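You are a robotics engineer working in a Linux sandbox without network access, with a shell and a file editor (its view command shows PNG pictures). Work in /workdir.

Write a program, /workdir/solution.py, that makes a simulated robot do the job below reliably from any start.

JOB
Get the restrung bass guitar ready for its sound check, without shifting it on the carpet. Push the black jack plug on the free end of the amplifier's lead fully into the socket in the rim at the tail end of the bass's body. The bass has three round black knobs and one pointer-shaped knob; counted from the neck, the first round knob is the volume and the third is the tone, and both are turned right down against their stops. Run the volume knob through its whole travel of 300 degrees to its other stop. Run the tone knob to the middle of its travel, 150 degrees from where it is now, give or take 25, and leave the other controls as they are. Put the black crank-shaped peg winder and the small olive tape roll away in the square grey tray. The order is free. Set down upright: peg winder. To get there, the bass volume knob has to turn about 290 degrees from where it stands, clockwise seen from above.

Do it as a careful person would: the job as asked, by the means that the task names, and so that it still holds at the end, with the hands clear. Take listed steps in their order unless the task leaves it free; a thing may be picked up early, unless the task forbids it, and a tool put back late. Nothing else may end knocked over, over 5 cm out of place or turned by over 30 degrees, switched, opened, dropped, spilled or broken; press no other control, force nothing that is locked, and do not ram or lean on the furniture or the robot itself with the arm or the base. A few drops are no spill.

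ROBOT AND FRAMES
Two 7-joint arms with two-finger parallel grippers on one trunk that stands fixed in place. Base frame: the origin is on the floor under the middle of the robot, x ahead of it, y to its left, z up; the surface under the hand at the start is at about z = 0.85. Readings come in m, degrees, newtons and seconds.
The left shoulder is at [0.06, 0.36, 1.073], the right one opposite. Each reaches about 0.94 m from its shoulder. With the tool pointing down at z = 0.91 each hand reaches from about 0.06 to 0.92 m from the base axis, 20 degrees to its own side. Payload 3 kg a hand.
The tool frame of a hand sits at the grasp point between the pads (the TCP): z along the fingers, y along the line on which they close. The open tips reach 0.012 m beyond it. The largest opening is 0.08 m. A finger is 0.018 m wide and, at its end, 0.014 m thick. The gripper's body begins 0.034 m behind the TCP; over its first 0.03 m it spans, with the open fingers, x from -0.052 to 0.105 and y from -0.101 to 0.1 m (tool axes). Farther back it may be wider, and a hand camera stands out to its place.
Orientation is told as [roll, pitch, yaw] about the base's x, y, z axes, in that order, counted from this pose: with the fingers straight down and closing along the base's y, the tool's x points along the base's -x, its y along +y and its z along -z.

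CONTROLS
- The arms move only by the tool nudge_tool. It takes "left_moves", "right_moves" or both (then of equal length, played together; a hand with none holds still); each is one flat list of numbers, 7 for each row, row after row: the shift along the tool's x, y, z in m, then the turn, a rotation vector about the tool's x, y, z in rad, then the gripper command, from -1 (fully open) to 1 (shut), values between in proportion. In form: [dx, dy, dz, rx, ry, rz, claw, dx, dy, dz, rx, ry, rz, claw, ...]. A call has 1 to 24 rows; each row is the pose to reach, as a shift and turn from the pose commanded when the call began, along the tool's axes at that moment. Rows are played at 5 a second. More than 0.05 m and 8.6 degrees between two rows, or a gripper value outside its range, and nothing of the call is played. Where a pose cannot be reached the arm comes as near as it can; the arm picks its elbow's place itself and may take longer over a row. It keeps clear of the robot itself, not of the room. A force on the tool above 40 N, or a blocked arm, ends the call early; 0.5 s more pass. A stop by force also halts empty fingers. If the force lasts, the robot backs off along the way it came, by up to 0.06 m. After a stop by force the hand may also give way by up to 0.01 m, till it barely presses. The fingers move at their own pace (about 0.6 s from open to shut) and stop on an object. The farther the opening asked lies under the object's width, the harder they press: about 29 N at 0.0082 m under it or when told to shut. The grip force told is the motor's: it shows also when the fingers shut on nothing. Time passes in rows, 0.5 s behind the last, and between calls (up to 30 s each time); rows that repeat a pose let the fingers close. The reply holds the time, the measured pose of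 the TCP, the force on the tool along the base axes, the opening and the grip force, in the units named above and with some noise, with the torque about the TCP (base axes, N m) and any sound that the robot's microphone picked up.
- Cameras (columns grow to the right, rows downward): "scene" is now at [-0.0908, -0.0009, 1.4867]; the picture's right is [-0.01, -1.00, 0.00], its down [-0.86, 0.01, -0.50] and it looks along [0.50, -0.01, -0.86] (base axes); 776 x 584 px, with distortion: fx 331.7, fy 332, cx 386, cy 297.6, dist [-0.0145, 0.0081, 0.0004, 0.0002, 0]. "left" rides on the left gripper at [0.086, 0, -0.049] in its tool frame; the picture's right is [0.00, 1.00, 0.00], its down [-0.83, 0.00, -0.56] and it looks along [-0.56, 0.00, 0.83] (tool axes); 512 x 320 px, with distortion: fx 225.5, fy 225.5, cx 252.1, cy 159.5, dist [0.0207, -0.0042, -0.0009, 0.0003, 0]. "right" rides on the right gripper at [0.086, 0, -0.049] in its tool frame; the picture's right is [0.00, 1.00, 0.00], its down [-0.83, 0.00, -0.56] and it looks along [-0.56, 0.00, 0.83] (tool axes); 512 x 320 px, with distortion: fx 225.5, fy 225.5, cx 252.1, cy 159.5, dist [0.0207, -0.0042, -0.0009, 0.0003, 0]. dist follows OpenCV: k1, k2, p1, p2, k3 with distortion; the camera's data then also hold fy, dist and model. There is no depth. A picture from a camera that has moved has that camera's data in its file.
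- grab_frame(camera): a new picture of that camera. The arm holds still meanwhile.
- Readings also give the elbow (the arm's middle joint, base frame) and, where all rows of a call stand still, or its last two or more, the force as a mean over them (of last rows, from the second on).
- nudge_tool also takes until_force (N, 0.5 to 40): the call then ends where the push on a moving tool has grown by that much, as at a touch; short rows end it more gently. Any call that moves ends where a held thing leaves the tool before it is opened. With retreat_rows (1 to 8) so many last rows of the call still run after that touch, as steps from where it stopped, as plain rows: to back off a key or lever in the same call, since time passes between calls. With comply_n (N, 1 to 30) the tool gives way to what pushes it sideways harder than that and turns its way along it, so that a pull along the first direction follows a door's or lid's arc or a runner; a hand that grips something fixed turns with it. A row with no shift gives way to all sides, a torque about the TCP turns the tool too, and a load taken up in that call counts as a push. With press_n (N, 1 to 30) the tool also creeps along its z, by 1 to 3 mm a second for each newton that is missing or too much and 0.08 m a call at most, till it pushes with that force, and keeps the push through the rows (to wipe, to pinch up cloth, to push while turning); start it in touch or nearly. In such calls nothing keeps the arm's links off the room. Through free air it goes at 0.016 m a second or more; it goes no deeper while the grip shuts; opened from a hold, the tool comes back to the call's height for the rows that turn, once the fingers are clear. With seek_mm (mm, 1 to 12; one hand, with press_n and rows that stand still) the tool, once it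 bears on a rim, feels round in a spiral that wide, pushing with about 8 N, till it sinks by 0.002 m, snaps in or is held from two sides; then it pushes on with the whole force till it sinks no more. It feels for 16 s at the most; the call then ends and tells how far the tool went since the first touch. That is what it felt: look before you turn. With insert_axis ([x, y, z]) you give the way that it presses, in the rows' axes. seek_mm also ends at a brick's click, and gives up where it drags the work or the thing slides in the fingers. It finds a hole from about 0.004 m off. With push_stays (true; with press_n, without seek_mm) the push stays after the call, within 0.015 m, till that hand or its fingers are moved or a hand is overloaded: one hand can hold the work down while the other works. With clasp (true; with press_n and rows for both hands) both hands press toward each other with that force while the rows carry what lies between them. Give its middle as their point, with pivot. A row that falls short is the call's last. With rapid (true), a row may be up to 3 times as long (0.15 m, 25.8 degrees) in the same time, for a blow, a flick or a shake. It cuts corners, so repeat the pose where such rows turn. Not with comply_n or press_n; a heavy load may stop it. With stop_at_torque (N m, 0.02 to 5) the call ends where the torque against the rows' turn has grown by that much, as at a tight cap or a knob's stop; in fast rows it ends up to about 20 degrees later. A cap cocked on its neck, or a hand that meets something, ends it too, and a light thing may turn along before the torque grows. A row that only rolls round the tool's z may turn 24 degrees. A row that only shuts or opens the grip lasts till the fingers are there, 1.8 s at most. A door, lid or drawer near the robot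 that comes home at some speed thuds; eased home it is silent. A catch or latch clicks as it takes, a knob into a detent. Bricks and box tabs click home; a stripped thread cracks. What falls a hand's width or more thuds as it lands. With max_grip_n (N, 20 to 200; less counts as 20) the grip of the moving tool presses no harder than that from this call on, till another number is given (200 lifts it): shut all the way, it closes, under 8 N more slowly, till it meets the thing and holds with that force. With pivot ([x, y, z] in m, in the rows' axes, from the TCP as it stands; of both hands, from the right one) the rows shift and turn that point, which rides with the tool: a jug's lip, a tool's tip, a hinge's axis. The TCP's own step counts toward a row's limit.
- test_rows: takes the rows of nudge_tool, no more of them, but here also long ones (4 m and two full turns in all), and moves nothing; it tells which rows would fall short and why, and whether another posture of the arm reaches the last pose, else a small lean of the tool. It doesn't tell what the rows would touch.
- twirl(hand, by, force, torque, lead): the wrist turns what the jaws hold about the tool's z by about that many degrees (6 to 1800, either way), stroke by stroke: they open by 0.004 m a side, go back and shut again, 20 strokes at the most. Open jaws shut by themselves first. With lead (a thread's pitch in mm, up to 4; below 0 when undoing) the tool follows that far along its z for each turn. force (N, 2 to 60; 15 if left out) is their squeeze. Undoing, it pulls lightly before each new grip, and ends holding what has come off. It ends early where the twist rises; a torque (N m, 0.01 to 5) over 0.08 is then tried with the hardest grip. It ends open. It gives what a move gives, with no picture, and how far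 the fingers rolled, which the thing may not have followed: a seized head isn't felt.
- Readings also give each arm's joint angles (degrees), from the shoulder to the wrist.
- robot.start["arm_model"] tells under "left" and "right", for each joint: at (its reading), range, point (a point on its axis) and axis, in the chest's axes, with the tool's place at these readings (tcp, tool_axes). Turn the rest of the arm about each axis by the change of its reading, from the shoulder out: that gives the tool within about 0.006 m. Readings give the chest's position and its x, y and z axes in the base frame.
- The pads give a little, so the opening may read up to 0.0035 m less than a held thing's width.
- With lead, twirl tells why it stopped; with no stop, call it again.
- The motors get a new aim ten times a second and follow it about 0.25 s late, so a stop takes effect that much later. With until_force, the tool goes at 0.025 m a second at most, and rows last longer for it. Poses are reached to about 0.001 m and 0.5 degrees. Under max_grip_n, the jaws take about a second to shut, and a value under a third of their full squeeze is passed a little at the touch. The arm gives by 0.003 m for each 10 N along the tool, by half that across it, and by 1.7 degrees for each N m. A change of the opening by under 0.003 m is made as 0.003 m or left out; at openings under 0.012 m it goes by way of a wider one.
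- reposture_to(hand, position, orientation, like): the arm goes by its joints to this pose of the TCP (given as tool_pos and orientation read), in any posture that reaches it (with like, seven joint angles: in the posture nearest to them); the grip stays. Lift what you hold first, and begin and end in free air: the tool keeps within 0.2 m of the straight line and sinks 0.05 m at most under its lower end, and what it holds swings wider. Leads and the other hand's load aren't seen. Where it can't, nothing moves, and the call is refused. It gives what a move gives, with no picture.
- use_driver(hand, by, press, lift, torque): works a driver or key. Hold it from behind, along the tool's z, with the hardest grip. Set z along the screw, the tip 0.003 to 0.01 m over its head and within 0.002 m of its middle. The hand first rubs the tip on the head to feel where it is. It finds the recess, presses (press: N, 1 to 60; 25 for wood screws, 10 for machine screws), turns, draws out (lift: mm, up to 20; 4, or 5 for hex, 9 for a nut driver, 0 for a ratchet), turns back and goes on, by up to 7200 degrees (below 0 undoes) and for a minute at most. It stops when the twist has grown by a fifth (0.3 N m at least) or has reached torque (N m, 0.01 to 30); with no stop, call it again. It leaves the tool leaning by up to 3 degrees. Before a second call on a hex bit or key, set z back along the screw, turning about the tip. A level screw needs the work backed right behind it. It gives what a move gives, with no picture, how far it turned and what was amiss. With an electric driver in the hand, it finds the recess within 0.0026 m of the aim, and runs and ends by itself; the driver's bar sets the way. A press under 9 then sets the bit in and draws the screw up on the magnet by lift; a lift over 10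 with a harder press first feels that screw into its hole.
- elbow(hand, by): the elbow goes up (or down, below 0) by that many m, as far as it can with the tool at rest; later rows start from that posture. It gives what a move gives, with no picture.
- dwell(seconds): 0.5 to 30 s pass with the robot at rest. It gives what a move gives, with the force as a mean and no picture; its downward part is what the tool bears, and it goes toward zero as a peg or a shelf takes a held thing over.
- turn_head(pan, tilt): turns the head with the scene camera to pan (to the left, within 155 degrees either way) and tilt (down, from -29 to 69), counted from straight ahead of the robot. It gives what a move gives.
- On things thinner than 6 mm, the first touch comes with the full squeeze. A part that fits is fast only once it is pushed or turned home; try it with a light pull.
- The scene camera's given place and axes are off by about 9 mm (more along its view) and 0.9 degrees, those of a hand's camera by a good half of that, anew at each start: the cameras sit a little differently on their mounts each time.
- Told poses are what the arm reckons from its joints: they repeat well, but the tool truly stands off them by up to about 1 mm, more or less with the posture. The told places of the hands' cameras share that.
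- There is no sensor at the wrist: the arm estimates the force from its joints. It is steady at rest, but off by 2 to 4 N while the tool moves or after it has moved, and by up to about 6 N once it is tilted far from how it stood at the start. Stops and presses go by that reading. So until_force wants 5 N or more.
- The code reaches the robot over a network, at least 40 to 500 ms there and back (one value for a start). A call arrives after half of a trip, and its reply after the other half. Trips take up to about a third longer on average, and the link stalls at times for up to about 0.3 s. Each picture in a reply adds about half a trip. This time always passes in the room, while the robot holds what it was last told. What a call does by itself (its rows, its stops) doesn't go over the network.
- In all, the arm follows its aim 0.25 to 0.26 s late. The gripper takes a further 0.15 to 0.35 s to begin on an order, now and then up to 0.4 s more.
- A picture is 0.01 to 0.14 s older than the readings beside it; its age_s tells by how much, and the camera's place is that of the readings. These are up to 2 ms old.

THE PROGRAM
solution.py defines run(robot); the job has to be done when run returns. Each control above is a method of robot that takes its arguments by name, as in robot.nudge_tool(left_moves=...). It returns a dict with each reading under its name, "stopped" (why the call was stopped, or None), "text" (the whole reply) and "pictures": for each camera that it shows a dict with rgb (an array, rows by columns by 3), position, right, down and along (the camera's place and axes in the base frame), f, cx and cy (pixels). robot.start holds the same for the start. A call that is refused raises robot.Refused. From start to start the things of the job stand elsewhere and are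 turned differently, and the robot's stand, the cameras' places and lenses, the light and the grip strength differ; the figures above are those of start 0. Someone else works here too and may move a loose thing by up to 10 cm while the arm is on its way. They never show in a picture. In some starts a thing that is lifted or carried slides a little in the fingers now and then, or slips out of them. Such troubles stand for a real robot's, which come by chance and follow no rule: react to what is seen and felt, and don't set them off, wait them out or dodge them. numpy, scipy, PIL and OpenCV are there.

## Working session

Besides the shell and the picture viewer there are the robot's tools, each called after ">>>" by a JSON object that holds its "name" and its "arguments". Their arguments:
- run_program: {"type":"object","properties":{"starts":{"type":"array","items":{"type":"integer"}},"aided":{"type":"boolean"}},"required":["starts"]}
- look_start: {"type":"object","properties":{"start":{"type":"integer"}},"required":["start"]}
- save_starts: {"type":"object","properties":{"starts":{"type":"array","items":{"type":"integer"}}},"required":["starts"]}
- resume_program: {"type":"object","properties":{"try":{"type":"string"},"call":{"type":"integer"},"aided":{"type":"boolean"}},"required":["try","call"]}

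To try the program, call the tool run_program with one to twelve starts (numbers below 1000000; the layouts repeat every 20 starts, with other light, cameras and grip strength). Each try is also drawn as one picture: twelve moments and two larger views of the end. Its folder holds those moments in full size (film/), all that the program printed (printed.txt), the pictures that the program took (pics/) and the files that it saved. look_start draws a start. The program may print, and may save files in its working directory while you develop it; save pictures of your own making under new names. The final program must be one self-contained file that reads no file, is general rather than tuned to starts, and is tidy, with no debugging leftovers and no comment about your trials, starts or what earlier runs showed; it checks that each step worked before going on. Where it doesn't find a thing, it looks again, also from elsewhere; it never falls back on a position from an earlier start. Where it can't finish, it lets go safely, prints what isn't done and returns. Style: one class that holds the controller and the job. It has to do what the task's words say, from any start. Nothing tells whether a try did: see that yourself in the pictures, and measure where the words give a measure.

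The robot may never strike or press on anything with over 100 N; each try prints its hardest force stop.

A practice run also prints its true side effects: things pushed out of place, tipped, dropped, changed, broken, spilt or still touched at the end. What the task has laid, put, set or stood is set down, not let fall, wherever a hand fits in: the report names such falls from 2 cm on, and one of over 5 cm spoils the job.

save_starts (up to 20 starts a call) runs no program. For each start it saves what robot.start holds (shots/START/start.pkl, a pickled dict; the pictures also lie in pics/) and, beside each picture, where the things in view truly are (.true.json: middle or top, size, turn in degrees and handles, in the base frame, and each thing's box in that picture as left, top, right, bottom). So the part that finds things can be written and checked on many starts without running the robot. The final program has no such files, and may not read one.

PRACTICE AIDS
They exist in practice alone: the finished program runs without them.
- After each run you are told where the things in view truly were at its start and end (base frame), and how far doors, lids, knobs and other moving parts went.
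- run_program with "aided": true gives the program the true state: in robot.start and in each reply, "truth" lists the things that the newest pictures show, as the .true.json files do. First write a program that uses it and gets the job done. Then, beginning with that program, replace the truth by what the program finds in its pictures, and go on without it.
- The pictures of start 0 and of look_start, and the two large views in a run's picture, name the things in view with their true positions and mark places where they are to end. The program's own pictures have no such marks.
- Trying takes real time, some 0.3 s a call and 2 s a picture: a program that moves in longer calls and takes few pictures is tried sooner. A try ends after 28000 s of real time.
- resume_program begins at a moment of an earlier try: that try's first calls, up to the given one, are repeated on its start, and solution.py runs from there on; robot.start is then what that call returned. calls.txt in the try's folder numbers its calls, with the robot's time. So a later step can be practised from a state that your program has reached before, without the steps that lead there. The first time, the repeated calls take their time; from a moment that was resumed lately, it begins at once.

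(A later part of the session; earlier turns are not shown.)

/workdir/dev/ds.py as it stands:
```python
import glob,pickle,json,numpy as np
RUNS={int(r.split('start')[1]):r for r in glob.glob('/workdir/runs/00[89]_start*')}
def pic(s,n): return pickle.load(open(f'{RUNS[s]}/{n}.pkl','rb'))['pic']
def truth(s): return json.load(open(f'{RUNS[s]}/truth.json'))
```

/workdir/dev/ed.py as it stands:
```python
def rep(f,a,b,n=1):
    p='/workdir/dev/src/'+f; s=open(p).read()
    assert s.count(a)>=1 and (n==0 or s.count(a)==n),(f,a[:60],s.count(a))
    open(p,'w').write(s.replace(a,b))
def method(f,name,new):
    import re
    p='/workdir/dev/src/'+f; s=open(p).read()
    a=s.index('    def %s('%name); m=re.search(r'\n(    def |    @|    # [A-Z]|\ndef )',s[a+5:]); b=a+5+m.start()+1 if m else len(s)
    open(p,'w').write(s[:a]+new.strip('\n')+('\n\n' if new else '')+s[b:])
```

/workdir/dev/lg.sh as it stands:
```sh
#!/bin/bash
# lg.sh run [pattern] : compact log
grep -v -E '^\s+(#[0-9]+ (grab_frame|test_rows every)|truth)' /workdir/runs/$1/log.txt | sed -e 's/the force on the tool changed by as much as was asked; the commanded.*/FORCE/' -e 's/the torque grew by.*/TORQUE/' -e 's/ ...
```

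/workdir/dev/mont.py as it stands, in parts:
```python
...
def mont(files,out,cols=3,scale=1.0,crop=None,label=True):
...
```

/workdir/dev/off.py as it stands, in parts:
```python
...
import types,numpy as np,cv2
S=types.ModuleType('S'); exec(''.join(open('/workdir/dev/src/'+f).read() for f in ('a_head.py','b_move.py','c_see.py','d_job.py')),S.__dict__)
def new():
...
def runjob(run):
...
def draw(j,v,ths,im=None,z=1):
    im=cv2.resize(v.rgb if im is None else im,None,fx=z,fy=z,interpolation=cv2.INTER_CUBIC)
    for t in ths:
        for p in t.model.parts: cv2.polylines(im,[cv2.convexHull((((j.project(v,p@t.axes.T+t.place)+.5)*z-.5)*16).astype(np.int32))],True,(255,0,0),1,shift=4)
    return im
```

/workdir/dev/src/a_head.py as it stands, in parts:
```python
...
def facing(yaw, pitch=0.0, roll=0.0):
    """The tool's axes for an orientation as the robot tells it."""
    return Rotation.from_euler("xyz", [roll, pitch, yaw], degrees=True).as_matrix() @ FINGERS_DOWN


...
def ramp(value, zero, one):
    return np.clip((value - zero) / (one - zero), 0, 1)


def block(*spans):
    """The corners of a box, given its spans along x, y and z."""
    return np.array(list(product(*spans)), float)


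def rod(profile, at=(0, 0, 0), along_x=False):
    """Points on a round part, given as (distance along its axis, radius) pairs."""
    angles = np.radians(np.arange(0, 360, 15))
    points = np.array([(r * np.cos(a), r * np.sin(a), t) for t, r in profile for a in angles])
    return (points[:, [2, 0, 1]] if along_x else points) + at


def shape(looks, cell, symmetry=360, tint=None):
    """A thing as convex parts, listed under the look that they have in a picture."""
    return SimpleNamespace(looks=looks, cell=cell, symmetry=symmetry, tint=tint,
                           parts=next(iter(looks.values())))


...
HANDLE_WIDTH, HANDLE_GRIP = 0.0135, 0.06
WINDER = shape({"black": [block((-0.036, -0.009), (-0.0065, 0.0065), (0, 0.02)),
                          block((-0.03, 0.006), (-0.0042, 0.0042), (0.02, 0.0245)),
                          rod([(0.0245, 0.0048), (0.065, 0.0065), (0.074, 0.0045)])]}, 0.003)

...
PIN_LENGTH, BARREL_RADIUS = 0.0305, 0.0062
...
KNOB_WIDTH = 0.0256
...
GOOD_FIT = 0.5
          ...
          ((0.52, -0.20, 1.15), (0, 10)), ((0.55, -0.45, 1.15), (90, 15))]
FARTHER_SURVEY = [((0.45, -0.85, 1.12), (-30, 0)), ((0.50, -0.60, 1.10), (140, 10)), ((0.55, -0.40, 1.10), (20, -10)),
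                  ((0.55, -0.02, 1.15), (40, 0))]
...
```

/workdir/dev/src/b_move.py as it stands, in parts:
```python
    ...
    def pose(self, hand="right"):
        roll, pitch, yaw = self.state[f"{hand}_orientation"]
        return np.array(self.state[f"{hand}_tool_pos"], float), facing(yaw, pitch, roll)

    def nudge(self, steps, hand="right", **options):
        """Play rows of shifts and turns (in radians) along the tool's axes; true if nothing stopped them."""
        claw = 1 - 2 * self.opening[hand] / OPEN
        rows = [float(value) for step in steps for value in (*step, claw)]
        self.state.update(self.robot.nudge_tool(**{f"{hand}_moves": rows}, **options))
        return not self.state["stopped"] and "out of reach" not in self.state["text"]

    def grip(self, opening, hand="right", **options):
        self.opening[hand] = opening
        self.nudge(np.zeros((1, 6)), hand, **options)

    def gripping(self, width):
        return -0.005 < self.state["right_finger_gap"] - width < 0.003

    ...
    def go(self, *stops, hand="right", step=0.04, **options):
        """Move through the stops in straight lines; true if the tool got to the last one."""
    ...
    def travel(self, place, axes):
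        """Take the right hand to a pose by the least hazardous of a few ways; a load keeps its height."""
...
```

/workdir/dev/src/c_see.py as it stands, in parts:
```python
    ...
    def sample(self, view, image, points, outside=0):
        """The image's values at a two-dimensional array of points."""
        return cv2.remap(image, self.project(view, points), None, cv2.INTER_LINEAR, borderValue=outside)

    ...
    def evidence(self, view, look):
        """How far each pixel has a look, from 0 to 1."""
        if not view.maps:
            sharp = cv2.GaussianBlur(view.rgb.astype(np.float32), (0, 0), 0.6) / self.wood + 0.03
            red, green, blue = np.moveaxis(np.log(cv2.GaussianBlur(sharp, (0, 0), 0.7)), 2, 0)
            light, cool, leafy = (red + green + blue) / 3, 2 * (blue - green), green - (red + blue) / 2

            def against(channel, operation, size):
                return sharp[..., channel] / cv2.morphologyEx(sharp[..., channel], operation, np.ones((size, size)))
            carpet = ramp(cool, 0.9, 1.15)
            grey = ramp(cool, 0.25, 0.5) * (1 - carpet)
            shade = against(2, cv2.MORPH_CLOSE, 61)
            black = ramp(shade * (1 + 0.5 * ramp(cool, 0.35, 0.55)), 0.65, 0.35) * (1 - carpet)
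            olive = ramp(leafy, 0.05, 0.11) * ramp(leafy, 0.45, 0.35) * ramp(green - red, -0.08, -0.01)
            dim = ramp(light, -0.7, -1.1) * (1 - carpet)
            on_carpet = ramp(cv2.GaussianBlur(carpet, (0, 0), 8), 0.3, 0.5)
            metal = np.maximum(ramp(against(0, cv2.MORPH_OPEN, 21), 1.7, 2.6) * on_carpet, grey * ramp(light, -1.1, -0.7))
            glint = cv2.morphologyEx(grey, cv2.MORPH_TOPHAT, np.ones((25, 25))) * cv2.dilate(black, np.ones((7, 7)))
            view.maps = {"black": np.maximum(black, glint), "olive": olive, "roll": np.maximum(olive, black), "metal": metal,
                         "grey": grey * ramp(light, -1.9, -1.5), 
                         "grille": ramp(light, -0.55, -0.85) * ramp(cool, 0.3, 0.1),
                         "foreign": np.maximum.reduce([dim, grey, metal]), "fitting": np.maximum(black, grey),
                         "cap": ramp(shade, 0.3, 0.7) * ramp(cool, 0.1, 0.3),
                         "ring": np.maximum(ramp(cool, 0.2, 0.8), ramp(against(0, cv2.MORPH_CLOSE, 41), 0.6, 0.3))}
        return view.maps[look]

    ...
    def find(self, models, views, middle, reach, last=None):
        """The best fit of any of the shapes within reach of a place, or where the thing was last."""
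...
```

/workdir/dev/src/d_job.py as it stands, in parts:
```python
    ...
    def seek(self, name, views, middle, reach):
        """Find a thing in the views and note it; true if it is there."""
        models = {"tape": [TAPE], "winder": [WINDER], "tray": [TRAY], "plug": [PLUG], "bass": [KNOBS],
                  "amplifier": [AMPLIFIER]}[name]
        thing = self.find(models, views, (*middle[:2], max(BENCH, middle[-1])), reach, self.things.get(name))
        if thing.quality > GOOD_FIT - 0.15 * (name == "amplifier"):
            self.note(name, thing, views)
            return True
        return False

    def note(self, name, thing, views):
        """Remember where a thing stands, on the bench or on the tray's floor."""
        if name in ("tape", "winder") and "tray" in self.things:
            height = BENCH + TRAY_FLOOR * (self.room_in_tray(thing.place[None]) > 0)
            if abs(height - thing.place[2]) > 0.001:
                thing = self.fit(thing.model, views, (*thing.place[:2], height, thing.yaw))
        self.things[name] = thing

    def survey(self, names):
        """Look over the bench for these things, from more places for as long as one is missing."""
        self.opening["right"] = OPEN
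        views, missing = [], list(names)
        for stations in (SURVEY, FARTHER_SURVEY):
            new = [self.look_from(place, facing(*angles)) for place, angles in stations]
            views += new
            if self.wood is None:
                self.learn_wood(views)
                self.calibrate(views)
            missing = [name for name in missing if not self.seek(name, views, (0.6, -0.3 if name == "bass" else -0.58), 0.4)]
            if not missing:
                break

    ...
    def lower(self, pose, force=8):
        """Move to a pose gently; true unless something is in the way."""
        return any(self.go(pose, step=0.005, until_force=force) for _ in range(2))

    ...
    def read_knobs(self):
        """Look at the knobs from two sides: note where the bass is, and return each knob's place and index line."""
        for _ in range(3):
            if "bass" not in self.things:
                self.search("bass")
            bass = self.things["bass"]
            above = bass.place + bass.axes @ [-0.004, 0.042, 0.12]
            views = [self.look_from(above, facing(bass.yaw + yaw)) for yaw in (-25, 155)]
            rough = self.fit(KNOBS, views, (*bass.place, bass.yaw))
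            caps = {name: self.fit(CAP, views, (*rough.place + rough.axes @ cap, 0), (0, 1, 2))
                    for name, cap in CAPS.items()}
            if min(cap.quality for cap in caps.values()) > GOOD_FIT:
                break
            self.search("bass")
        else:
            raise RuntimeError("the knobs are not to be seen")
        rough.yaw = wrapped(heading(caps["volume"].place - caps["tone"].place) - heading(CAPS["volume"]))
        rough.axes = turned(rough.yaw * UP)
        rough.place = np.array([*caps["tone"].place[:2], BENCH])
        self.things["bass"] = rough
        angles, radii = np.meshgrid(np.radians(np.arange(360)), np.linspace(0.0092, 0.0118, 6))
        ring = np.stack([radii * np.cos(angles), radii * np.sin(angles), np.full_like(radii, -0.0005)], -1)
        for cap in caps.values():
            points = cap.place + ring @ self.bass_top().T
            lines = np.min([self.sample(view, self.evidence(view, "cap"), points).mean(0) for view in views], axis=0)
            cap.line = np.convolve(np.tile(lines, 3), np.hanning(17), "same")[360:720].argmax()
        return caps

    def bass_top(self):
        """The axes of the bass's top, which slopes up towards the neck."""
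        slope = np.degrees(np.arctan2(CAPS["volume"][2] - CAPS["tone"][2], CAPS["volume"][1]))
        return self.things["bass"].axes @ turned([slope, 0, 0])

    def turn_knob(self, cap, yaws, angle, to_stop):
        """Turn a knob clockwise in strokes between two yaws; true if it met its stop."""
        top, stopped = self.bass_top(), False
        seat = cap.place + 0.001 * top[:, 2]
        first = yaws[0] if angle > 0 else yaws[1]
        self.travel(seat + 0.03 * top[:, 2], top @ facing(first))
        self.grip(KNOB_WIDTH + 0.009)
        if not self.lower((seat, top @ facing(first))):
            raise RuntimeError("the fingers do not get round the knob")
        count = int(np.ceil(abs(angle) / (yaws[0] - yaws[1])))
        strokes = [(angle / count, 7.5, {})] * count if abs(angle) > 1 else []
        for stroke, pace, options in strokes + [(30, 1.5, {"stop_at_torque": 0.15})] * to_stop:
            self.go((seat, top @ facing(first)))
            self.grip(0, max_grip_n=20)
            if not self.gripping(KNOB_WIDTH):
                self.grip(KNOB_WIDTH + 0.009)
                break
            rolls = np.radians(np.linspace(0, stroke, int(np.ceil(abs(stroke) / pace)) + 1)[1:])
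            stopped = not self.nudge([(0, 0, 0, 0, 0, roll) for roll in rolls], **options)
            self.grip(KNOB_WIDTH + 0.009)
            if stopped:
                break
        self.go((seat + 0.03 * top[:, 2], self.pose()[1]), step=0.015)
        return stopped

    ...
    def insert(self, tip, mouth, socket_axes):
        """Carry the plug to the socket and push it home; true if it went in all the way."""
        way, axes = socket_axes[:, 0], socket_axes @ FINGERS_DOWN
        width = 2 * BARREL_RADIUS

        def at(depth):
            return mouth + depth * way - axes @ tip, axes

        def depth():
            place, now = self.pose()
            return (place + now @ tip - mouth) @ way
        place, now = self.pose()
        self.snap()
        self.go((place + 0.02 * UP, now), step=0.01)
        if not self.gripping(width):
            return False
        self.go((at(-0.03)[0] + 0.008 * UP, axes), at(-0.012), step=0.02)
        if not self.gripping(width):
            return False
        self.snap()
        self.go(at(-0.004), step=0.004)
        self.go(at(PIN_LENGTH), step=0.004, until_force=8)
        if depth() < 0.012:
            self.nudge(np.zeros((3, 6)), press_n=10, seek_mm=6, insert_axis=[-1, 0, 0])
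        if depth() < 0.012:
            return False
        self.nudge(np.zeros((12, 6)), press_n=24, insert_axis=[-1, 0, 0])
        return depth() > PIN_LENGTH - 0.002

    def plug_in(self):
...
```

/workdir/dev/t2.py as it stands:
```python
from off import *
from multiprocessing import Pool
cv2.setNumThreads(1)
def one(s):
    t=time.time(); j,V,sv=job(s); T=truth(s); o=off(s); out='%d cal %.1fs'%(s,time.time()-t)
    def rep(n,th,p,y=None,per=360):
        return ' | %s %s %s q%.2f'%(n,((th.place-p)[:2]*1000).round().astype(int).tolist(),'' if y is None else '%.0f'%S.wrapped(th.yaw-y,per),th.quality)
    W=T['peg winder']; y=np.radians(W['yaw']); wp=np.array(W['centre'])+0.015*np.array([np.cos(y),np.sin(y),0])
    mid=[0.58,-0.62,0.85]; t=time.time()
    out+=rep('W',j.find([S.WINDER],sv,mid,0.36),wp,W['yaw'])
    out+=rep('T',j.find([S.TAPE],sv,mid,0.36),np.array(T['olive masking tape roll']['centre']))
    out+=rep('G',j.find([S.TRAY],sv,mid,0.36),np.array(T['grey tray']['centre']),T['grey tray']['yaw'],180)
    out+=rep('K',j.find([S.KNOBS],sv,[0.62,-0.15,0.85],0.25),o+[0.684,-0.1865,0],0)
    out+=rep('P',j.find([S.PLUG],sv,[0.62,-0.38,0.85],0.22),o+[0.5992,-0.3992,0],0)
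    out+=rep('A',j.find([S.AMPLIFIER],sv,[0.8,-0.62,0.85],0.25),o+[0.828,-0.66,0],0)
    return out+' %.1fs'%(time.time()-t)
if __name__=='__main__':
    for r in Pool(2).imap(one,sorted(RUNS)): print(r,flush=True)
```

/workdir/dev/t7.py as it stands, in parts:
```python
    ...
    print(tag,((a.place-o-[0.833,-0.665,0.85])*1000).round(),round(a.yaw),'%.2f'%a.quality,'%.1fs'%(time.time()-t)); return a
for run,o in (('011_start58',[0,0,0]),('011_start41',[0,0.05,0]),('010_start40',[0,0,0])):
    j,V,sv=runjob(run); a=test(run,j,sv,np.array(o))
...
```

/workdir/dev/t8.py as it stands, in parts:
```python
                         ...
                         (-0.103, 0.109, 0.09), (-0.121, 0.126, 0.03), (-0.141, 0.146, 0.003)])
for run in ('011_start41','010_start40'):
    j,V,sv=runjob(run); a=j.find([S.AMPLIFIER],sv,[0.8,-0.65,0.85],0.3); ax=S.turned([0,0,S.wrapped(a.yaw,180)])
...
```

View /tmp/m.png

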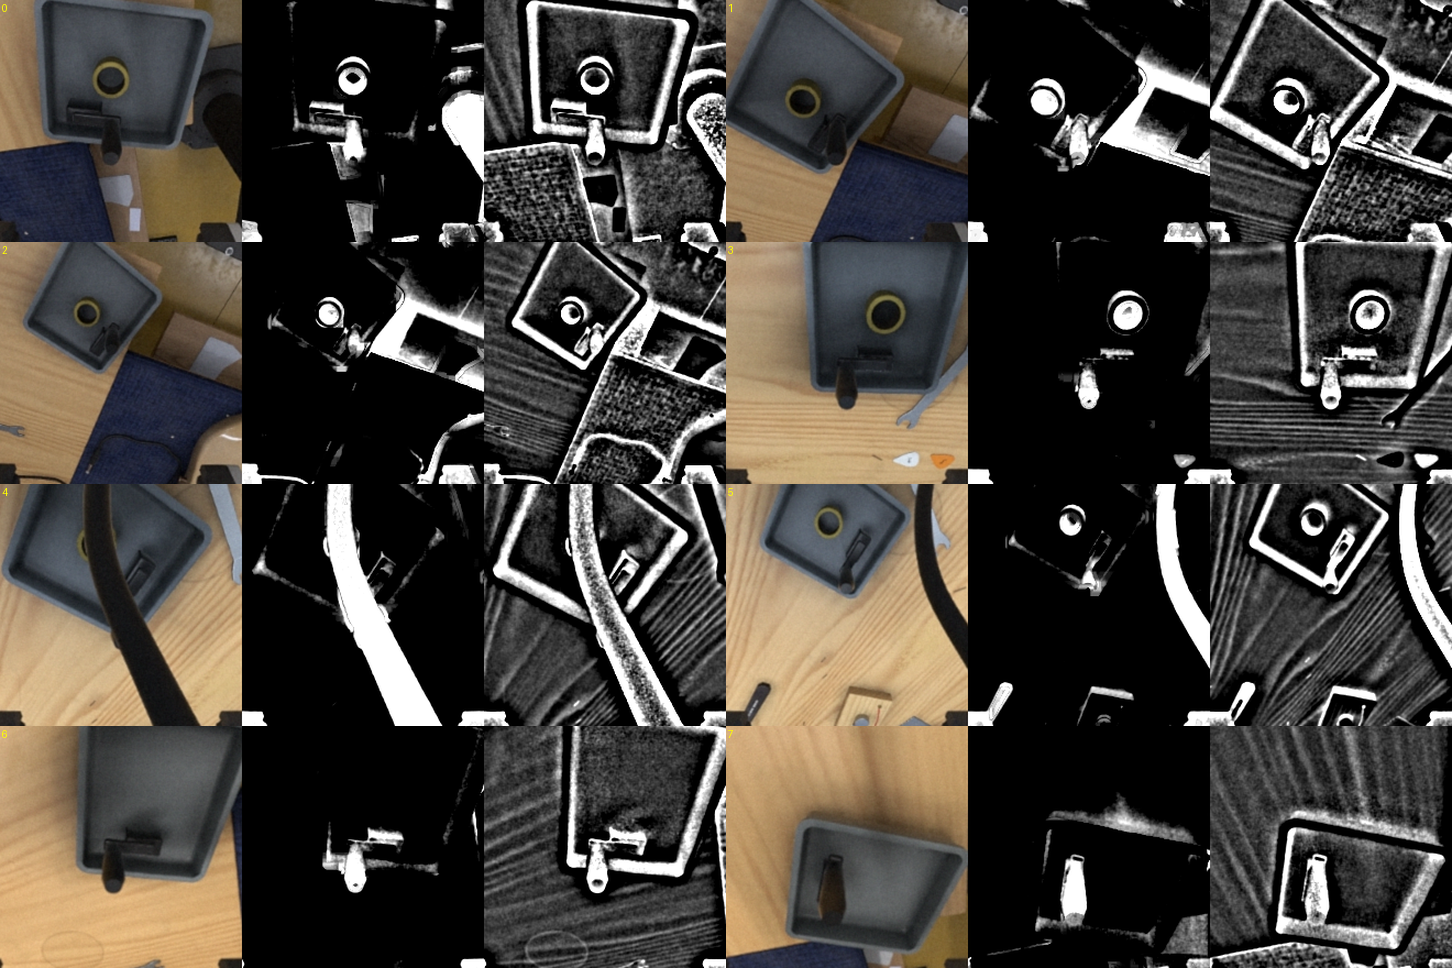

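```bash
cd /workdir/dev; python3 - <<'E'
from ed import *
rep('d_job.py','''        angles, radii = np.meshgrid(np.radians(np.arange(360)), np.linspace(0.0092, 0.0118, 6))
        ring = np.stack([radii * np.cos(angles), radii * np.sin(angles), np.full_like(radii, -0.0005)], -1)
        for cap in caps.values():
            points = cap.place + ring @ self.bass_top().T
            lines = np.min([self.sample(view, self.evidence(view, "cap"), points).mean(0) for view in views], axis=0)
            cap.line = np.convolve(np.tile(lines, 3), np.hanning(17), "same")[360:720].argmax()
        return caps
''','''        for cap in caps.values():
            cap.line = self.index_line(cap, views)
        return caps

    def index_line(self, cap, views):
        """The direction of the bright line that runs out from a knob's cap, in the bass's frame."""
        angles, radii = np.meshgrid(np.radians(np.arange(0, 360, 2)), np.linspace(0.009, 0.012, 4))
        ring = np.stack([radii * np.cos(angles), radii * np.sin(angles), np.full_like(radii, -0.0005)], -1)
        profile = 0
        for view in views:
            blue = self.sample(view, view.rgb[..., 2].astype(np.float32), cap.place + ring @ self.bass_top().T)
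            ridge = blue - np.maximum(np.roll(blue, 8, 1), np.roll(blue, -8, 1))
            profile += np.sort(ridge, 0)[:3].mean(0) / blue.max()
        return 2 * int(profile.argmax())
''')
method('d_job.py','turn_knob','''
    def roll(self, angle, pace, **options):
        """Turn the tool about its own axis, clockwise seen from above; true if nothing stopped it."""
        rolls = np.radians(np.linspace(0, angle, int(abs(angle) / pace + 0.99) + 1)[1:])
        return self.nudge([(0, 0, 0, 0, 0, roll) for roll in rolls], **options)

    def turn_knob(self, cap, yaws, angle, to_stop):
        """Turn a knob clockwise in strokes between two yaws; true if it met its stop."""
        top, stopped = self.bass_top(), False
        seat = cap.place + 0.001 * top[:, 2]
        first = yaws[0] if angle >= 0 else yaws[1]
        self.travel(seat + 0.03 * top[:, 2], top @ facing(first))
        self.grip(KNOB_WIDTH + 0.009)
        if not self.lower((seat, top @ facing(first))):
            raise RuntimeError("the fingers do not get round the knob")
        count = int(np.ceil(abs(angle) / (yaws[0] - yaws[1])))
        strokes = [(angle / count, 7.5, dict(COMPLY))] * count if abs(angle) > 1 else []
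        back = 0
        for stroke, pace, options in strokes + [(30, 1.5, {"stop_at_torque": 0.15})] * to_stop:
            if back:
                self.roll(back, 15)
            self.grip(0, max_grip_n=20)
            if not self.gripping(KNOB_WIDTH):
                self.grip(KNOB_WIDTH + 0.009)
                break
            stopped, back = not self.roll(stroke, pace, **options), -stroke
            self.grip(KNOB_WIDTH + 0.009)
            if stopped:
                break
        self.go((seat + 0.03 * top[:, 2], self.pose()[1]), step=0.015)
        return stopped
''')
rep('d_job.py','''        """Remember where a thing stands, on the bench or on the tray's floor."""
''','''        """Remember where a thing stands, on the bench or on the tray's floor."""
        if name == "amplifier" and thing.axes[:, 0] @ thing.place < 0:
            thing.yaw, thing.axes = thing.yaw + 180, thing.axes * [-1, -1, 1]
''')
rep('d_job.py','thing.quality > GOOD_FIT - 0.15 * (name == "amplifier")','thing.quality > GOOD_FIT')
rep('d_job.py','''self.seek(name, views, (0.6, -0.3 if name == "bass" else -0.58), 0.4)''','''self.seek(name, views, *REGIONS[name])''')
rep('a_head.py','''FARTHER_SURVEY =''','''REGIONS = {"amplifier": ((0.8, -0.65), 0.3), "bass": ((0.65, -0.2), 0.3), "plug": ((0.6, -0.4), 0.35),
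           "tray": ((0.55, -0.6), 0.4), "tape": ((0.55, -0.6), 0.4), "winder": ((0.55, -0.6), 0.4)}
FARTHER_SURVEY =''')
E
cat >> src/z_debug.py <<'E'
exec(open('/workdir/dev/src/z_switch.py').read()) if False else None
E
sed -i '$ d' src/z_debug.py
cat > build.sh <<'E'
#!/bin/bash
# build.sh [final | extra python appended to the dev build]
cd /workdir/dev/src
if [ "$1" = final ]; then cat a_head.py b_move.py c_see.py d_job.py > ../../solution.py; else cat a_head.py b_move.py c_see.py d_job.py z_debug.py > ../../solution.py; echo "$1" >> ../../solution.py; fi
python3 -m py_compile ../../solution.py
E
./build.sh 'COMPLY={}
SoundCheck.tidy=lambda s:None
SoundCheck.plug_in=lambda s:None'
```

```text
(no output)
```

>>> {"name": "run_program", "arguments": {"starts": [41,58], "aided": true}}

```text
start 41: the program ran to its end; ended at 110 s after 58 calls; force stops 0; side effects: none; picture: runs/012_start41/film.png
truly, at the start (base frame, m): black jack plug middle [0.583, -0.35, 0.856], turned -90.0 degrees; bass guitar middle [0.566, 0.294, 0.911], turned 38.0 degrees; bass volume knob middle [0.675, -0.051, 0.904], turned to 0.0 degrees (shut 0.0, open 300.0); bass tone knob middle [0.684, -0.137, 0.898], turned to 0.0 degrees (shut 0.0, open 300.0); peg winder middle [0.512, -0.539, 0.887], turned 160.0 degrees; grey tray top [0.361, -0.426, 0.854], turned -16.0 degrees; olive masking tape roll middle [0.609, -0.44, 0.859], turned 68.0 degrees; bass boost knob middle [0.684, -0.094, 0.901], turned to 20.0 degrees (shut 0.0, open 300.0); pickup selector switch middle [0.508, 0.182, 0.927], turned to 0.0 degrees (shut -22.0, open 22.0); filter pointer knob middle [0.668, -0.175, 0.894], turned to 135.0 degrees (shut 0.0, open 150.0); grey tray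 middle [0.361, -0.426, 0.862], turned -16.0 degrees; green guitar pick middle [0.93, 0.084, 1.006], turned -70.0 degrees
truly, at the end (base frame, m): black jack plug middle [0.583, -0.35, 0.856], turned -90.0 degrees; bass guitar middle [0.567, 0.294, 0.911], turned 38.0 degrees; bass volume knob middle [0.675, -0.052, 0.904], turned to 298.7 degrees (shut 0.0, open 300.0); bass tone knob middle [0.684, -0.137, 0.898], turned to 150.5 degrees (shut 0.0, open 300.0); peg winder middle [0.512, -0.539, 0.887], turned 160.0 degrees; grey tray top [0.361, -0.426, 0.854], turned -16.0 degrees; olive masking tape roll middle [0.609, -0.44, 0.859], turned 68.0 degrees; bass boost knob middle [0.685, -0.094, 0.901], turned to 20.0 degrees (shut 0.0, open 300.0); filter pointer knob middle [0.668, -0.176, 0.894], turned to 135.0 degrees (shut 0.0, open 150.0); copper desoldering braid middle [0.843, 0.021, 0.853]; contact cleaner can middle [0.929, -0.064, 0.907], turned -70.0 degrees; purple guitar pick middle [0.943, 0.058, 1.007], turned -90.0 degrees; green guitar pick middle [0.93, 0.084, 1.006], turned -70.0 degrees; black guitar pick middle [0.949, 0.076, 1.006], turned 110.0 degrees; solder spool middle [0.836, 0.108, 0.874], turned -10.0 degrees; instrument lead middle [0.654, -0.369, 0.886]
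truly, parts that move: bass volume knob turns from 0 (shut) to 300 (open) degrees: 0 at the start, 0 to 298.7 on the way, 298.7 at the end; bass tone knob turns from 0 (shut) to 300 (open) degrees: 0 at the start, 0 to 150.5 on the way, 150.5 at the end; bass boost knob turns from 0 (shut) to 300 (open) degrees: 20 at the start, 20 to 20 on the way, 20 at the end; pickup selector switch turns from -22 (shut) to 22 (open) degrees: 0 at the start, 0 to 0 on the way, 0 at the end; filter pointer knob turns from 0 (shut) to 150 (open) degrees: 135 at the start, 135 to 135 on the way, 135 at the end; amplifier power switch turns from -22 (shut) to 22 (open) degrees: -22 at the start, -22 to -22 on the way, -22 at the end; amplifier volume knob turns from 0 (shut) to 300 (open) degrees: 0 at the start, 0 to 0 on the way, 0 at the end; preamp switch turns from -22 (shut) to 22 (open) degrees: 22 at the start, 22 to 22 on the way, 22 at the end

start 58: the program ran to its end; ended at 125 s after 58 calls; force stops 0; side effects: none; picture: runs/012_start58/film.png
truly, at the start (base frame, m): black jack plug middle [0.583, -0.4, 0.856], turned -90.0 degrees; bass guitar middle [0.567, 0.244, 0.911], turned 38.0 degrees; bass volume knob middle [0.675, -0.102, 0.904], turned to 0.0 degrees (shut 0.0, open 300.0); bass tone knob middle [0.684, -0.187, 0.898], turned to 0.0 degrees (shut 0.0, open 300.0); peg winder middle [0.618, -0.671, 0.887], turned -109.0 degrees; grey tray top [0.464, -0.646, 0.854], turned -6.0 degrees; olive masking tape roll middle [0.767, -0.668, 0.859], turned 128.0 degrees; pickup selector switch middle [0.508, 0.132, 0.927], turned to 0.0 degrees (shut -22.0, open 22.0); bass boost knob middle [0.684, -0.145, 0.901], turned to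 20.0 degrees (shut 0.0, open 300.0); filter pointer knob middle [0.668, -0.226, 0.894], turned to 135.0 degrees (shut 0.0, open 150.0); grey tray middle [0.464, -0.646, 0.862], turned -6.0 degrees
truly, at the end (base frame, m): black jack plug middle [0.583, -0.4, 0.856], turned -90.0 degrees; bass guitar middle [0.567, 0.244, 0.911], turned 38.0 degrees; bass volume knob middle [0.675, -0.102, 0.904], turned to 299.8 degrees (shut 0.0, open 300.0); bass tone knob middle [0.684, -0.188, 0.898], turned to 150.9 degrees (shut 0.0, open 300.0); peg winder middle [0.618, -0.671, 0.887], turned -109.0 degrees; grey tray top [0.464, -0.646, 0.854], turned -6.0 degrees; olive masking tape roll middle [0.767, -0.668, 0.859], turned 128.0 degrees; bass boost knob middle [0.684, -0.145, 0.901], turned to 20.0 degrees (shut 0.0, open 300.0); filter pointer knob middle [0.667, -0.226, 0.894], turned to 135.0 degrees (shut 0.0, open 150.0); contact cleaner spray button middle [0.929, -0.114, 0.974], slid to -0.0 (shut 0.0, open 0.003); copper desoldering braid middle [0.843, -0.029, 0.853]; contact cleaner can middle [0.929, -0.114, 0.907], turned -70.0 degrees; purple guitar pick middle [0.943, 0.007, 1.007], turned -90.0 degrees; green guitar pick middle [0.93, 0.034, 1.006], turned -70.0 degrees; black guitar pick middle [0.949, 0.025, 1.006], turned 110.0 degrees; instrument lead middle [0.654, -0.419, 0.886]
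truly, parts that move: bass volume knob turns from 0 (shut) to 300 (open) degrees: 0 at the start, 0 to 299.8 on the way, 299.8 at the end; bass tone knob turns from 0 (shut) to 300 (open) degrees: 0 at the start, 0 to 150.9 on the way, 150.9 at the end; pickup selector switch turns from -22 (shut) to 22 (open) degrees: 0 at the start, 0 to 0 on the way, 0 at the end; bass boost knob turns from 0 (shut) to 300 (open) degrees: 20 at the start, 20 to 20 on the way, 20 at the end; filter pointer knob turns from 0 (shut) to 150 (open) degrees: 135 at the start, 135 to 135 on the way, 135 at the end; amplifier volume knob turns from 0 (shut) to 300 (open) degrees: 0 at the start, 0 to 0 on the way, 0 at the end; amplifier power switch turns from -22 (shut) to 22 (open) degrees: -22 at the start, -22 to -22 on the way, -22 at the end; contact cleaner spray button slides from 0 (shut) to 3 (open) mm: -0 at the start, -0 to -0 on the way, -0 at the end
```

```bash
cd /workdir/dev; for r in 41 58; do W=130 ./lg.sh 012_start$r | awk '/read_knobs/{c++} c>=1 && c<2' | grep -E "gap 0.02|turn_knob"; done;  grep read_knobs ../runs/012_start*/log.txt | grep -o "line [0-9]*" | xargs
```

```text
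   #20 r [0.6845,-0.1387,0.9056] [-2.0,-4.1,116.2] F[-2.0,-1.7,3.4] M-0.04 gap 0.0254 {'max_grip_n': 20} 
   #21 r [0.6834,-0.1383,0.9056] [3.4,-2.9,41.1] F[-5.5,-1.4,0.2] M-0.27 gap 0.0254  
   #24 r [0.6843,-0.1383,0.906] [-2.3,-4.1,116.4] F[-2.1,-0.8,0.0] M-0.03 gap 0.0257 {'max_grip_n': 20} 
   #25 r [0.6839,-0.1382,0.9062] [3.4,-3.0,40.9] F[-3.4,-0.6,1.7] M-0.1 gap 0.0257  
   51.8 turn_knob([Thing([0.685,-0.1376,0.9051] 0 q0.78 c202 line 328)]) -> False
   #32 r [0.6752,-0.0521,0.9127] [-3.0,-2.9,139.9] F[-4.8,-4.1,2.9] M-0.04 gap 0.0254 {'max_grip_n': 20} 
   #33 r [0.675,-0.0522,0.9128] [1.8,-3.9,69.6] F[-4.5,-5.2,2.2] M0.03 gap 0.0254  
   #36 r [0.675,-0.052,0.9126] [-3.2,-2.9,140.4] F[-3.1,-0.2,0.3] M-0.26 gap 0.025 {'max_grip_n': 20} 
   #37 r [0.6751,-0.052,0.9127] [1.7,-3.9,69.8] F[-3.8,-1.5,2.4] M-0.3 gap 0.025  
   #40 r [0.6753,-0.052,0.9125] [-3.0,-2.8,140.1] F[-0.9,-2.5,0.7] M-0.04 gap 0.0257 {'max_grip_n': 20} 
   #41 r [0.675,-0.0521,0.9126] [1.7,-3.7,69.4] F[-5.6,-5.3,1.4] M0.02 gap 0.0257  
   #44 r [0.6748,-0.052,0.913] [-3.0,-2.9,140.0] F[-4.9,-1.5,1.5] M0.03 gap 0.0238 {'max_grip_n': 20} 
   #45 r [0.6751,-0.052,0.913] [1.8,-4.2,69.5] F[-1.1,0.0,-0.3] M-0.13 gap 0.0238  
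   #48 r [0.6752,-0.0524,0.9131] [-3.4,-2.9,139.9] F[-3.8,-4.7,1.0] M-0.07 gap 0.0257 {'max_grip_n': 20} 
   #49 r [0.6753,-0.0524,0.9132] [-2.0,-3.6,121.5] F[-2.3,-1.1,2.1] M-0.08 gap 0.0257 {'stop_at_torque': 0.15} stopped in row 14 (
   95.2 turn_knob([Thing([0.6757,-0.0517,0.912] 0 q0.82 c222 line 328)]) -> True
   #20 r [0.6837,-0.1878,0.9066] [-2.0,-4.1,116.6] F[2.4,-0.3,1.4] M0.0 gap 0.025 {'max_grip_n': 20} 
   #21 r [0.6841,-0.1879,0.9067] [3.3,-3.1,41.5] F[2.4,1.4,-0.4] M0.18 gap 0.025  
   #24 r [0.6837,-0.1877,0.9063] [-2.0,-3.8,116.5] F[2.8,0.8,0.1] M-0.27 gap 0.0257 {'max_grip_n': 20} 
   #25 r [0.6843,-0.1879,0.9062] [3.1,-3.1,41.5] F[5.8,0.9,-0.1] M-0.16 gap 0.0257  
   58.5 turn_knob([Thing([0.6825,-0.1878,0.9058] 0 q0.81 c227 line 328)]) -> False
   #32 r [0.6742,-0.1025,0.9134] [-3.7,-2.9,140.5] F[2.6,0.8,0.9] M-0.16 gap 0.0253 {'max_grip_n': 20} 
   #33 r [0.6748,-0.102,0.9134] [1.4,-4.7,69.5] F[2.7,1.3,0.3] M-0.09 gap 0.0253  
   #36 r [0.6741,-0.1017,0.9133] [-3.5,-2.8,140.4] F[1.3,2.2,-0.1] M0.11 gap 0.0245 {'max_grip_n': 20} 
   #37 r [0.6746,-0.1018,0.9136] [1.4,-4.5,69.9] F[4.1,3.2,-0.1] M0.14 gap 0.0243  
   #40 r [0.674,-0.1017,0.9134] [-3.7,-2.9,140.5] F[-0.4,3.1,0.3] M0.27 gap 0.0255 {'max_grip_n': 20} 
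   #41 r [0.6749,-0.1016,0.9135] [1.3,-4.6,69.8] F[3.3,3.1,-0.9] M-0.13 gap 0.0255  
   #44 r [0.6735,-0.1018,0.9135] [-4.0,-2.9,140.6] F[0.6,2.1,0.3] M-0.06 gap 0.024 {'max_grip_n': 20} 
   #45 r [0.6749,-0.1011,0.9137] [1.4,-4.7,69.8] F[3.0,2.7,0.3] M-0.1 gap 0.0238  
   #48 r [0.6739,-0.1021,0.9135] [-3.5,-2.8,140.3] F[-0.5,0.1,0.7] M-0.12 gap 0.0255 {'max_grip_n': 20} 
   #49 r [0.6739,-0.1019,0.9136] [-2.8,-3.9,122.5] F[0.8,1.0,0.2] M-0.11 gap 0.0255 {'stop_at_torque': 0.15} stopped in row 14 (ri
  108.7 turn_knob([Thing([0.673,-0.1021,0.9123] 0 q0.82 c241 line 330)]) -> True
line 328 line 310 line 328 line 32 line 310 line 180 line 330 line 310 line 328 line 30 line 308 line 180
```

```bash
cd /workdir/dev; cat > t10.py <<'E'
from off import *
j,V,sv=runjob('011_start41')
mont([V[k].rgb for k in (390,395,397,400,403,411)],'/tmp/m.png',3,1.0)
print([k for k in V if k>385])
E
rm -f /tmp/m.png; python3 t10.py
```

```text
[390, 392, 395, 397, 400, 403, 411, 413]
```

View /tmp/m.png

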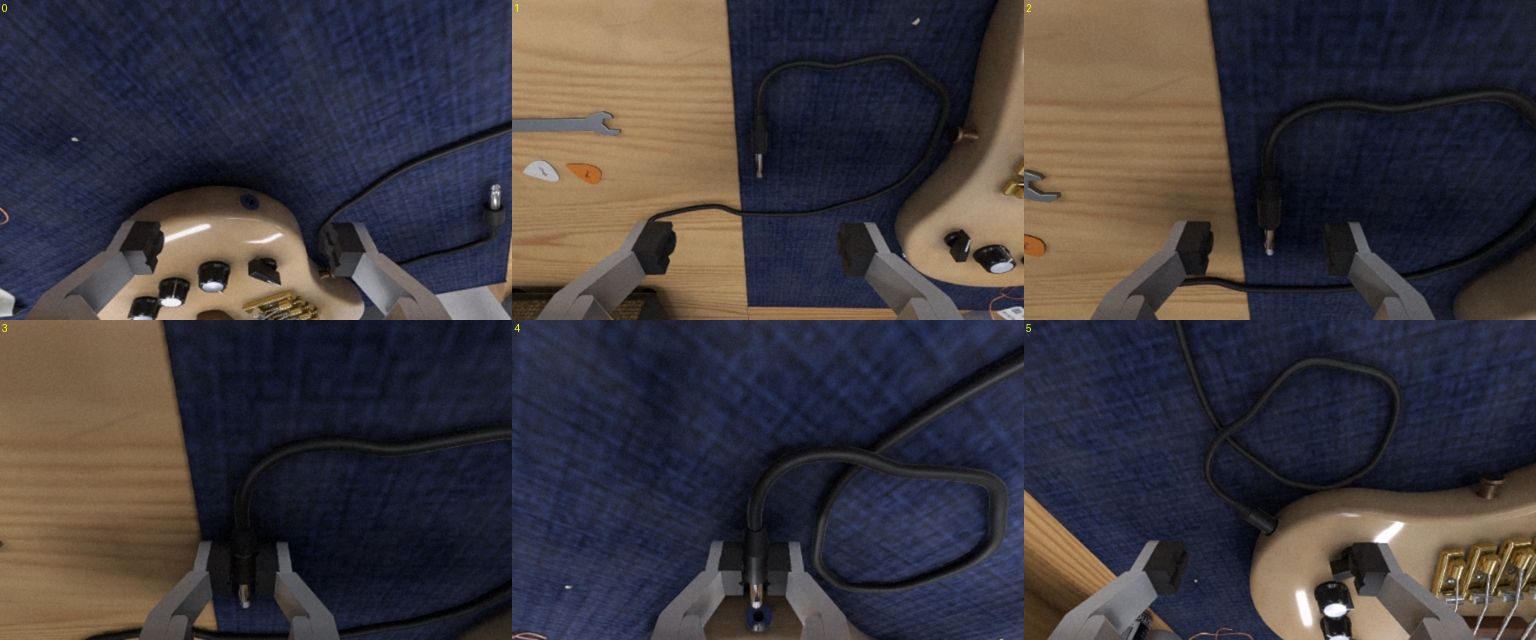

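```bash
cd /workdir/dev; python3 - <<'E'
from ed import *
rep('d_job.py','dict(COMPLY)','{}')
rep('a_head.py','''WINDER = shape({"black": [block((-0.036, -0.009), (-0.0065, 0.0065), (0, 0.02)),
                          block((-0.03, 0.006), (-0.0042, 0.0042), (0.02, 0.0245)),
                          rod([(0.0245, 0.0048), (0.065, 0.0065), (0.074, 0.0045)])]}, 0.003)''','''HEAD = block((-0.036, -0.009), (-0.0065, 0.0065), (0, 0.02))
CRANK = block((-0.03, 0.006), (-0.0042, 0.0042), (0.02, 0.0245))
HANDLE = rod([(0.0245, 0.0048), (0.065, 0.0065), (0.074, 0.0045)])
WINDER = shape({"glossy": [HEAD, CRANK, HANDLE], "black": [HANDLE]}, 0.003)''')
rep('c_see.py','''view.maps = {"black": np.maximum(black, glint),''','''view.maps = {"black": black, "glossy": np.maximum(ramp(shade, 0.7, 0.4) * (1 - carpet), glint),''')
rep('d_job.py','''        return depth() > PIN_LENGTH - 0.002
''','''        home = depth() > PIN_LENGTH - 0.002
        self.nudge(np.zeros((8, 6)), press_n=2, insert_axis=[-1, 0, 0])
        return home
''')
E
cat > t9.py <<'E'
from off import *
ims=[]
for run,kss,p in (('011_start41',((49,51),(53,55)),None),('011_start58',((49,51),(53,55)),None),('010_start40',((29,),(32,),(52,54)),None)):
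    j,V,sv=runjob(run); tr=j.find([S.TRAY],sv,[0.55,-0.6,0.85],0.4)
    for ks in kss:
        vs=[V[k] for k in ks]; w=j.find([S.WINDER],vs,tr.place+[0,0,0.004],0.1); print(run,ks,w.place.round(4),round(w.yaw),'%.2f'%w.quality)
        ims+=[draw(j,v,[w],z=2)[40:480,292:732] for v in vs]
mont(ims,'/tmp/m.png',4,0.8)
E
rm -f /tmp/m.png; python3 t9.py; grep -A1 -E "#(49|53) grab" ../runs/011_start41/log.txt ../runs/011_start58/log.txt | grep truth | cut -c1-250; sed -i 's/out+=rep(.A.*//' t2.py; python3 t2.py | cut -c1-150
```

```text
011_start41 (49, 51) [ 0.3713 -0.3974  0.854 ] 165 0.47
011_start41 (53, 55) [ 0.371  -0.3973  0.854 ] 164 0.44
011_start58 (49, 51) [ 0.4891 -0.6764  0.854 ] -91 0.43
011_start58 (53, 55) [ 0.4887 -0.6761  0.854 ] -94 0.42
010_start40 (29,) [ 0.3919 -0.5141  0.854 ] -113 0.66
010_start40 (32,) [ 0.3934 -0.5163  0.854 ] -117 0.71
010_start40 (52, 54) [ 0.3926 -0.5148  0.854 ] -118 0.69
../runs/011_start41/log.txt-        truth jack [0.583, -0.35, 0.856] -90.0 90; peg [0.384, -0.402, 0.891] 164.0 0; tape [0.366, -0.429, 0.863] 68.0 0; grey [0.361, -0.426, 0.862] -16.0 0
../runs/011_start41/log.txt-        truth jack [0.583, -0.35, 0.856] -90.0 90; peg [0.384, -0.402, 0.891] 164.0 0; tape [0.366, -0.429, 0.863] 68.0 0; grey [0.361, -0.426, 0.862] -16.0 0
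../runs/011_start58/log.txt-        truth jack [0.462, -0.431, 0.856] -172.0 90; peg [0.491, -0.661, 0.891] -92.0 0; tape [0.455, -0.649, 0.863] 169.0 0; grey [0.462, -0.652, 0.862] -1.0 0
../runs/011_start58/log.txt-        truth jack [0.462, -0.431, 0.856] -172.0 90; peg [0.491, -0.661, 0.891] -92.0 0; tape [0.455, -0.649, 0.863] 169.0 0; grey [0.462, -0.652, 0.862] -1.0 0
20 cal 1.0s | W [1, 2] 0 q0.73 | T [1, 2]  q0.76 | G [1, 1] -1 q0.94 | K [1, 1] 0 q0.83 | P [0, 0] -0 q0.84 2.7s
21 cal 0.8s | W [-1, 1] 2 q0.68 | T [-1, 1]  q0.77 | G [-2, 1] -0 q0.93 | K [-1, 1] 0 q0.82 | P [-1, 0] 0 q0.85 2.8s
22 cal 0.7s | W [2, -1] -1 q0.85 | T [2, 0]  q0.78 | G [1, -1] 0 q0.97 | K [2, -2] 1 q0.84 | P [-20, -163] -89 q0.75 3.1s
23 cal 0.9s | W [-1, -1] -0 q0.76 | T [-1, -1]  q0.85 | G [-1, -1] 0 q0.99 | K [-1, -1] 0 q0.84 | P [-2, -3] 0 q0.81 3.4s
24 cal 0.9s | W [1, -1] 2 q0.83 | T [1, 0]  q0.74 | G [1, 0] 1 q0.99 | K [2, -1] 1 q0.82 | P [1, -2] -0 q0.79 2.9s
25 cal 0.8s | W [2, 2] 1 q0.77 | T [2, 2]  q0.74 | G [2, 1] 0 q0.97 | K [3, 2] 0 q0.82 | P [2, 0] 0 q0.81 3.7s
26 cal 0.8s | W [1, -1] -1 q0.66 | T [0, -1]  q0.85 | G [0, -2] 0 q0.98 | K [1, -2] 0 q0.84 | P [-1, -3] 0 q0.78 2.7s
27 cal 0.8s | W [-1, -1] -0 q0.72 | T [-1, 0]  q0.84 | G [0, -1] -0 q0.98 | K [-1, -2] 0 q0.85 | P [-22, -177] 94 q0.74 2.6s
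28 cal 0.8s | W [-1, 2] 2 q0.71 | T [0, 2]  q0.77 | G [-1, 1] 1 q0.98 | K [-1, 2] 0 q0.85 | P [-1, 1] 0 q0.78 2.6s
29 cal 0.7s | W [-1, -1] 0 q0.79 | T [-1, 0]  q0.75 | G [-1, -1] 0 q0.97 | K [-1, -1] 1 q0.84 | P [-1, -2] -0 q0.81 2.9s
30 cal 0.8s | W [-2, 0] -1 q0.69 | T [-3, 1]  q0.77 | G [-3, 0] 0 q0.98 | K [-2, -1] 0 q0.79 | P [-24, -163] -91 q0.72 2.7s
31 cal 0.7s | W [2, 2] -2 q0.72 | T [1, 2]  q0.82 | G [1, 1] 0 q0.99 | K [1, 0] 0 q0.83 | P [1, 0] 0 q0.85 2.7s
32 cal 0.7s | W [-1, -1] -1 q0.78 | T [0, 0]  q0.67 | G [-1, -2] -0 q0.94 | K [-1, -3] 0 q0.80 | P [-21, -188] 94 q0.72 2.7s
33 cal 0.8s | W [0, 1] -0 q0.76 | T [0, 0]  q0.82 | G [0, 0] 0 q0.97 | K [1, 0] 0 q0.84 | P [0, -1] 0 q0.80 2.5s
34 cal 0.8s | W [1, 3] 0 q0.83 | T [1, 3]  q0.81 | G [1, 2] -0 q0.95 | K [0, 3] 0 q0.82 | P [0, 1] -0 q0.80 2.4s
35 cal 0.9s | W [-2, 1] -0 q0.80 | T [-2, 1]  q0.79 | G [-2, 1] 0 q0.94 | K [-2, 0] 1 q0.79 | P [-3, 0] -0 q0.82 2.7s
36 cal 0.8s | W [1, 0] 1 q0.83 | T [1, 1]  q0.67 | G [2, 0] 0 q0.98 | K [2, 0] 0 q0.84 | P [0, -1] -0 q0.79 2.7s
37 cal 0.9s | W [-1, 1] -0 q0.82 | T [-1, 0]  q0.86 | G [-1, 0] 0 q0.98 | K [-1, 1] 0 q0.84 | P [-3, -1] 0 q0.84 2.7s
38 cal 0.8s | W [0, -2] -1 q0.87 | T [0, -3]  q0.88 | G [0, -2] 0 q0.99 | K [1, -3] 0 q0.84 | P [-1, -3] 0 q0.80 2.7s
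39 cal 0.7s | W [1, -2] -1 q0.79 | T [-1, -1]  q0.68 | G [0, -2] -0 q0.96 | K [0, -2] 0 q0.83 | P [-1, -3] 0 q0.81 2.4s
```

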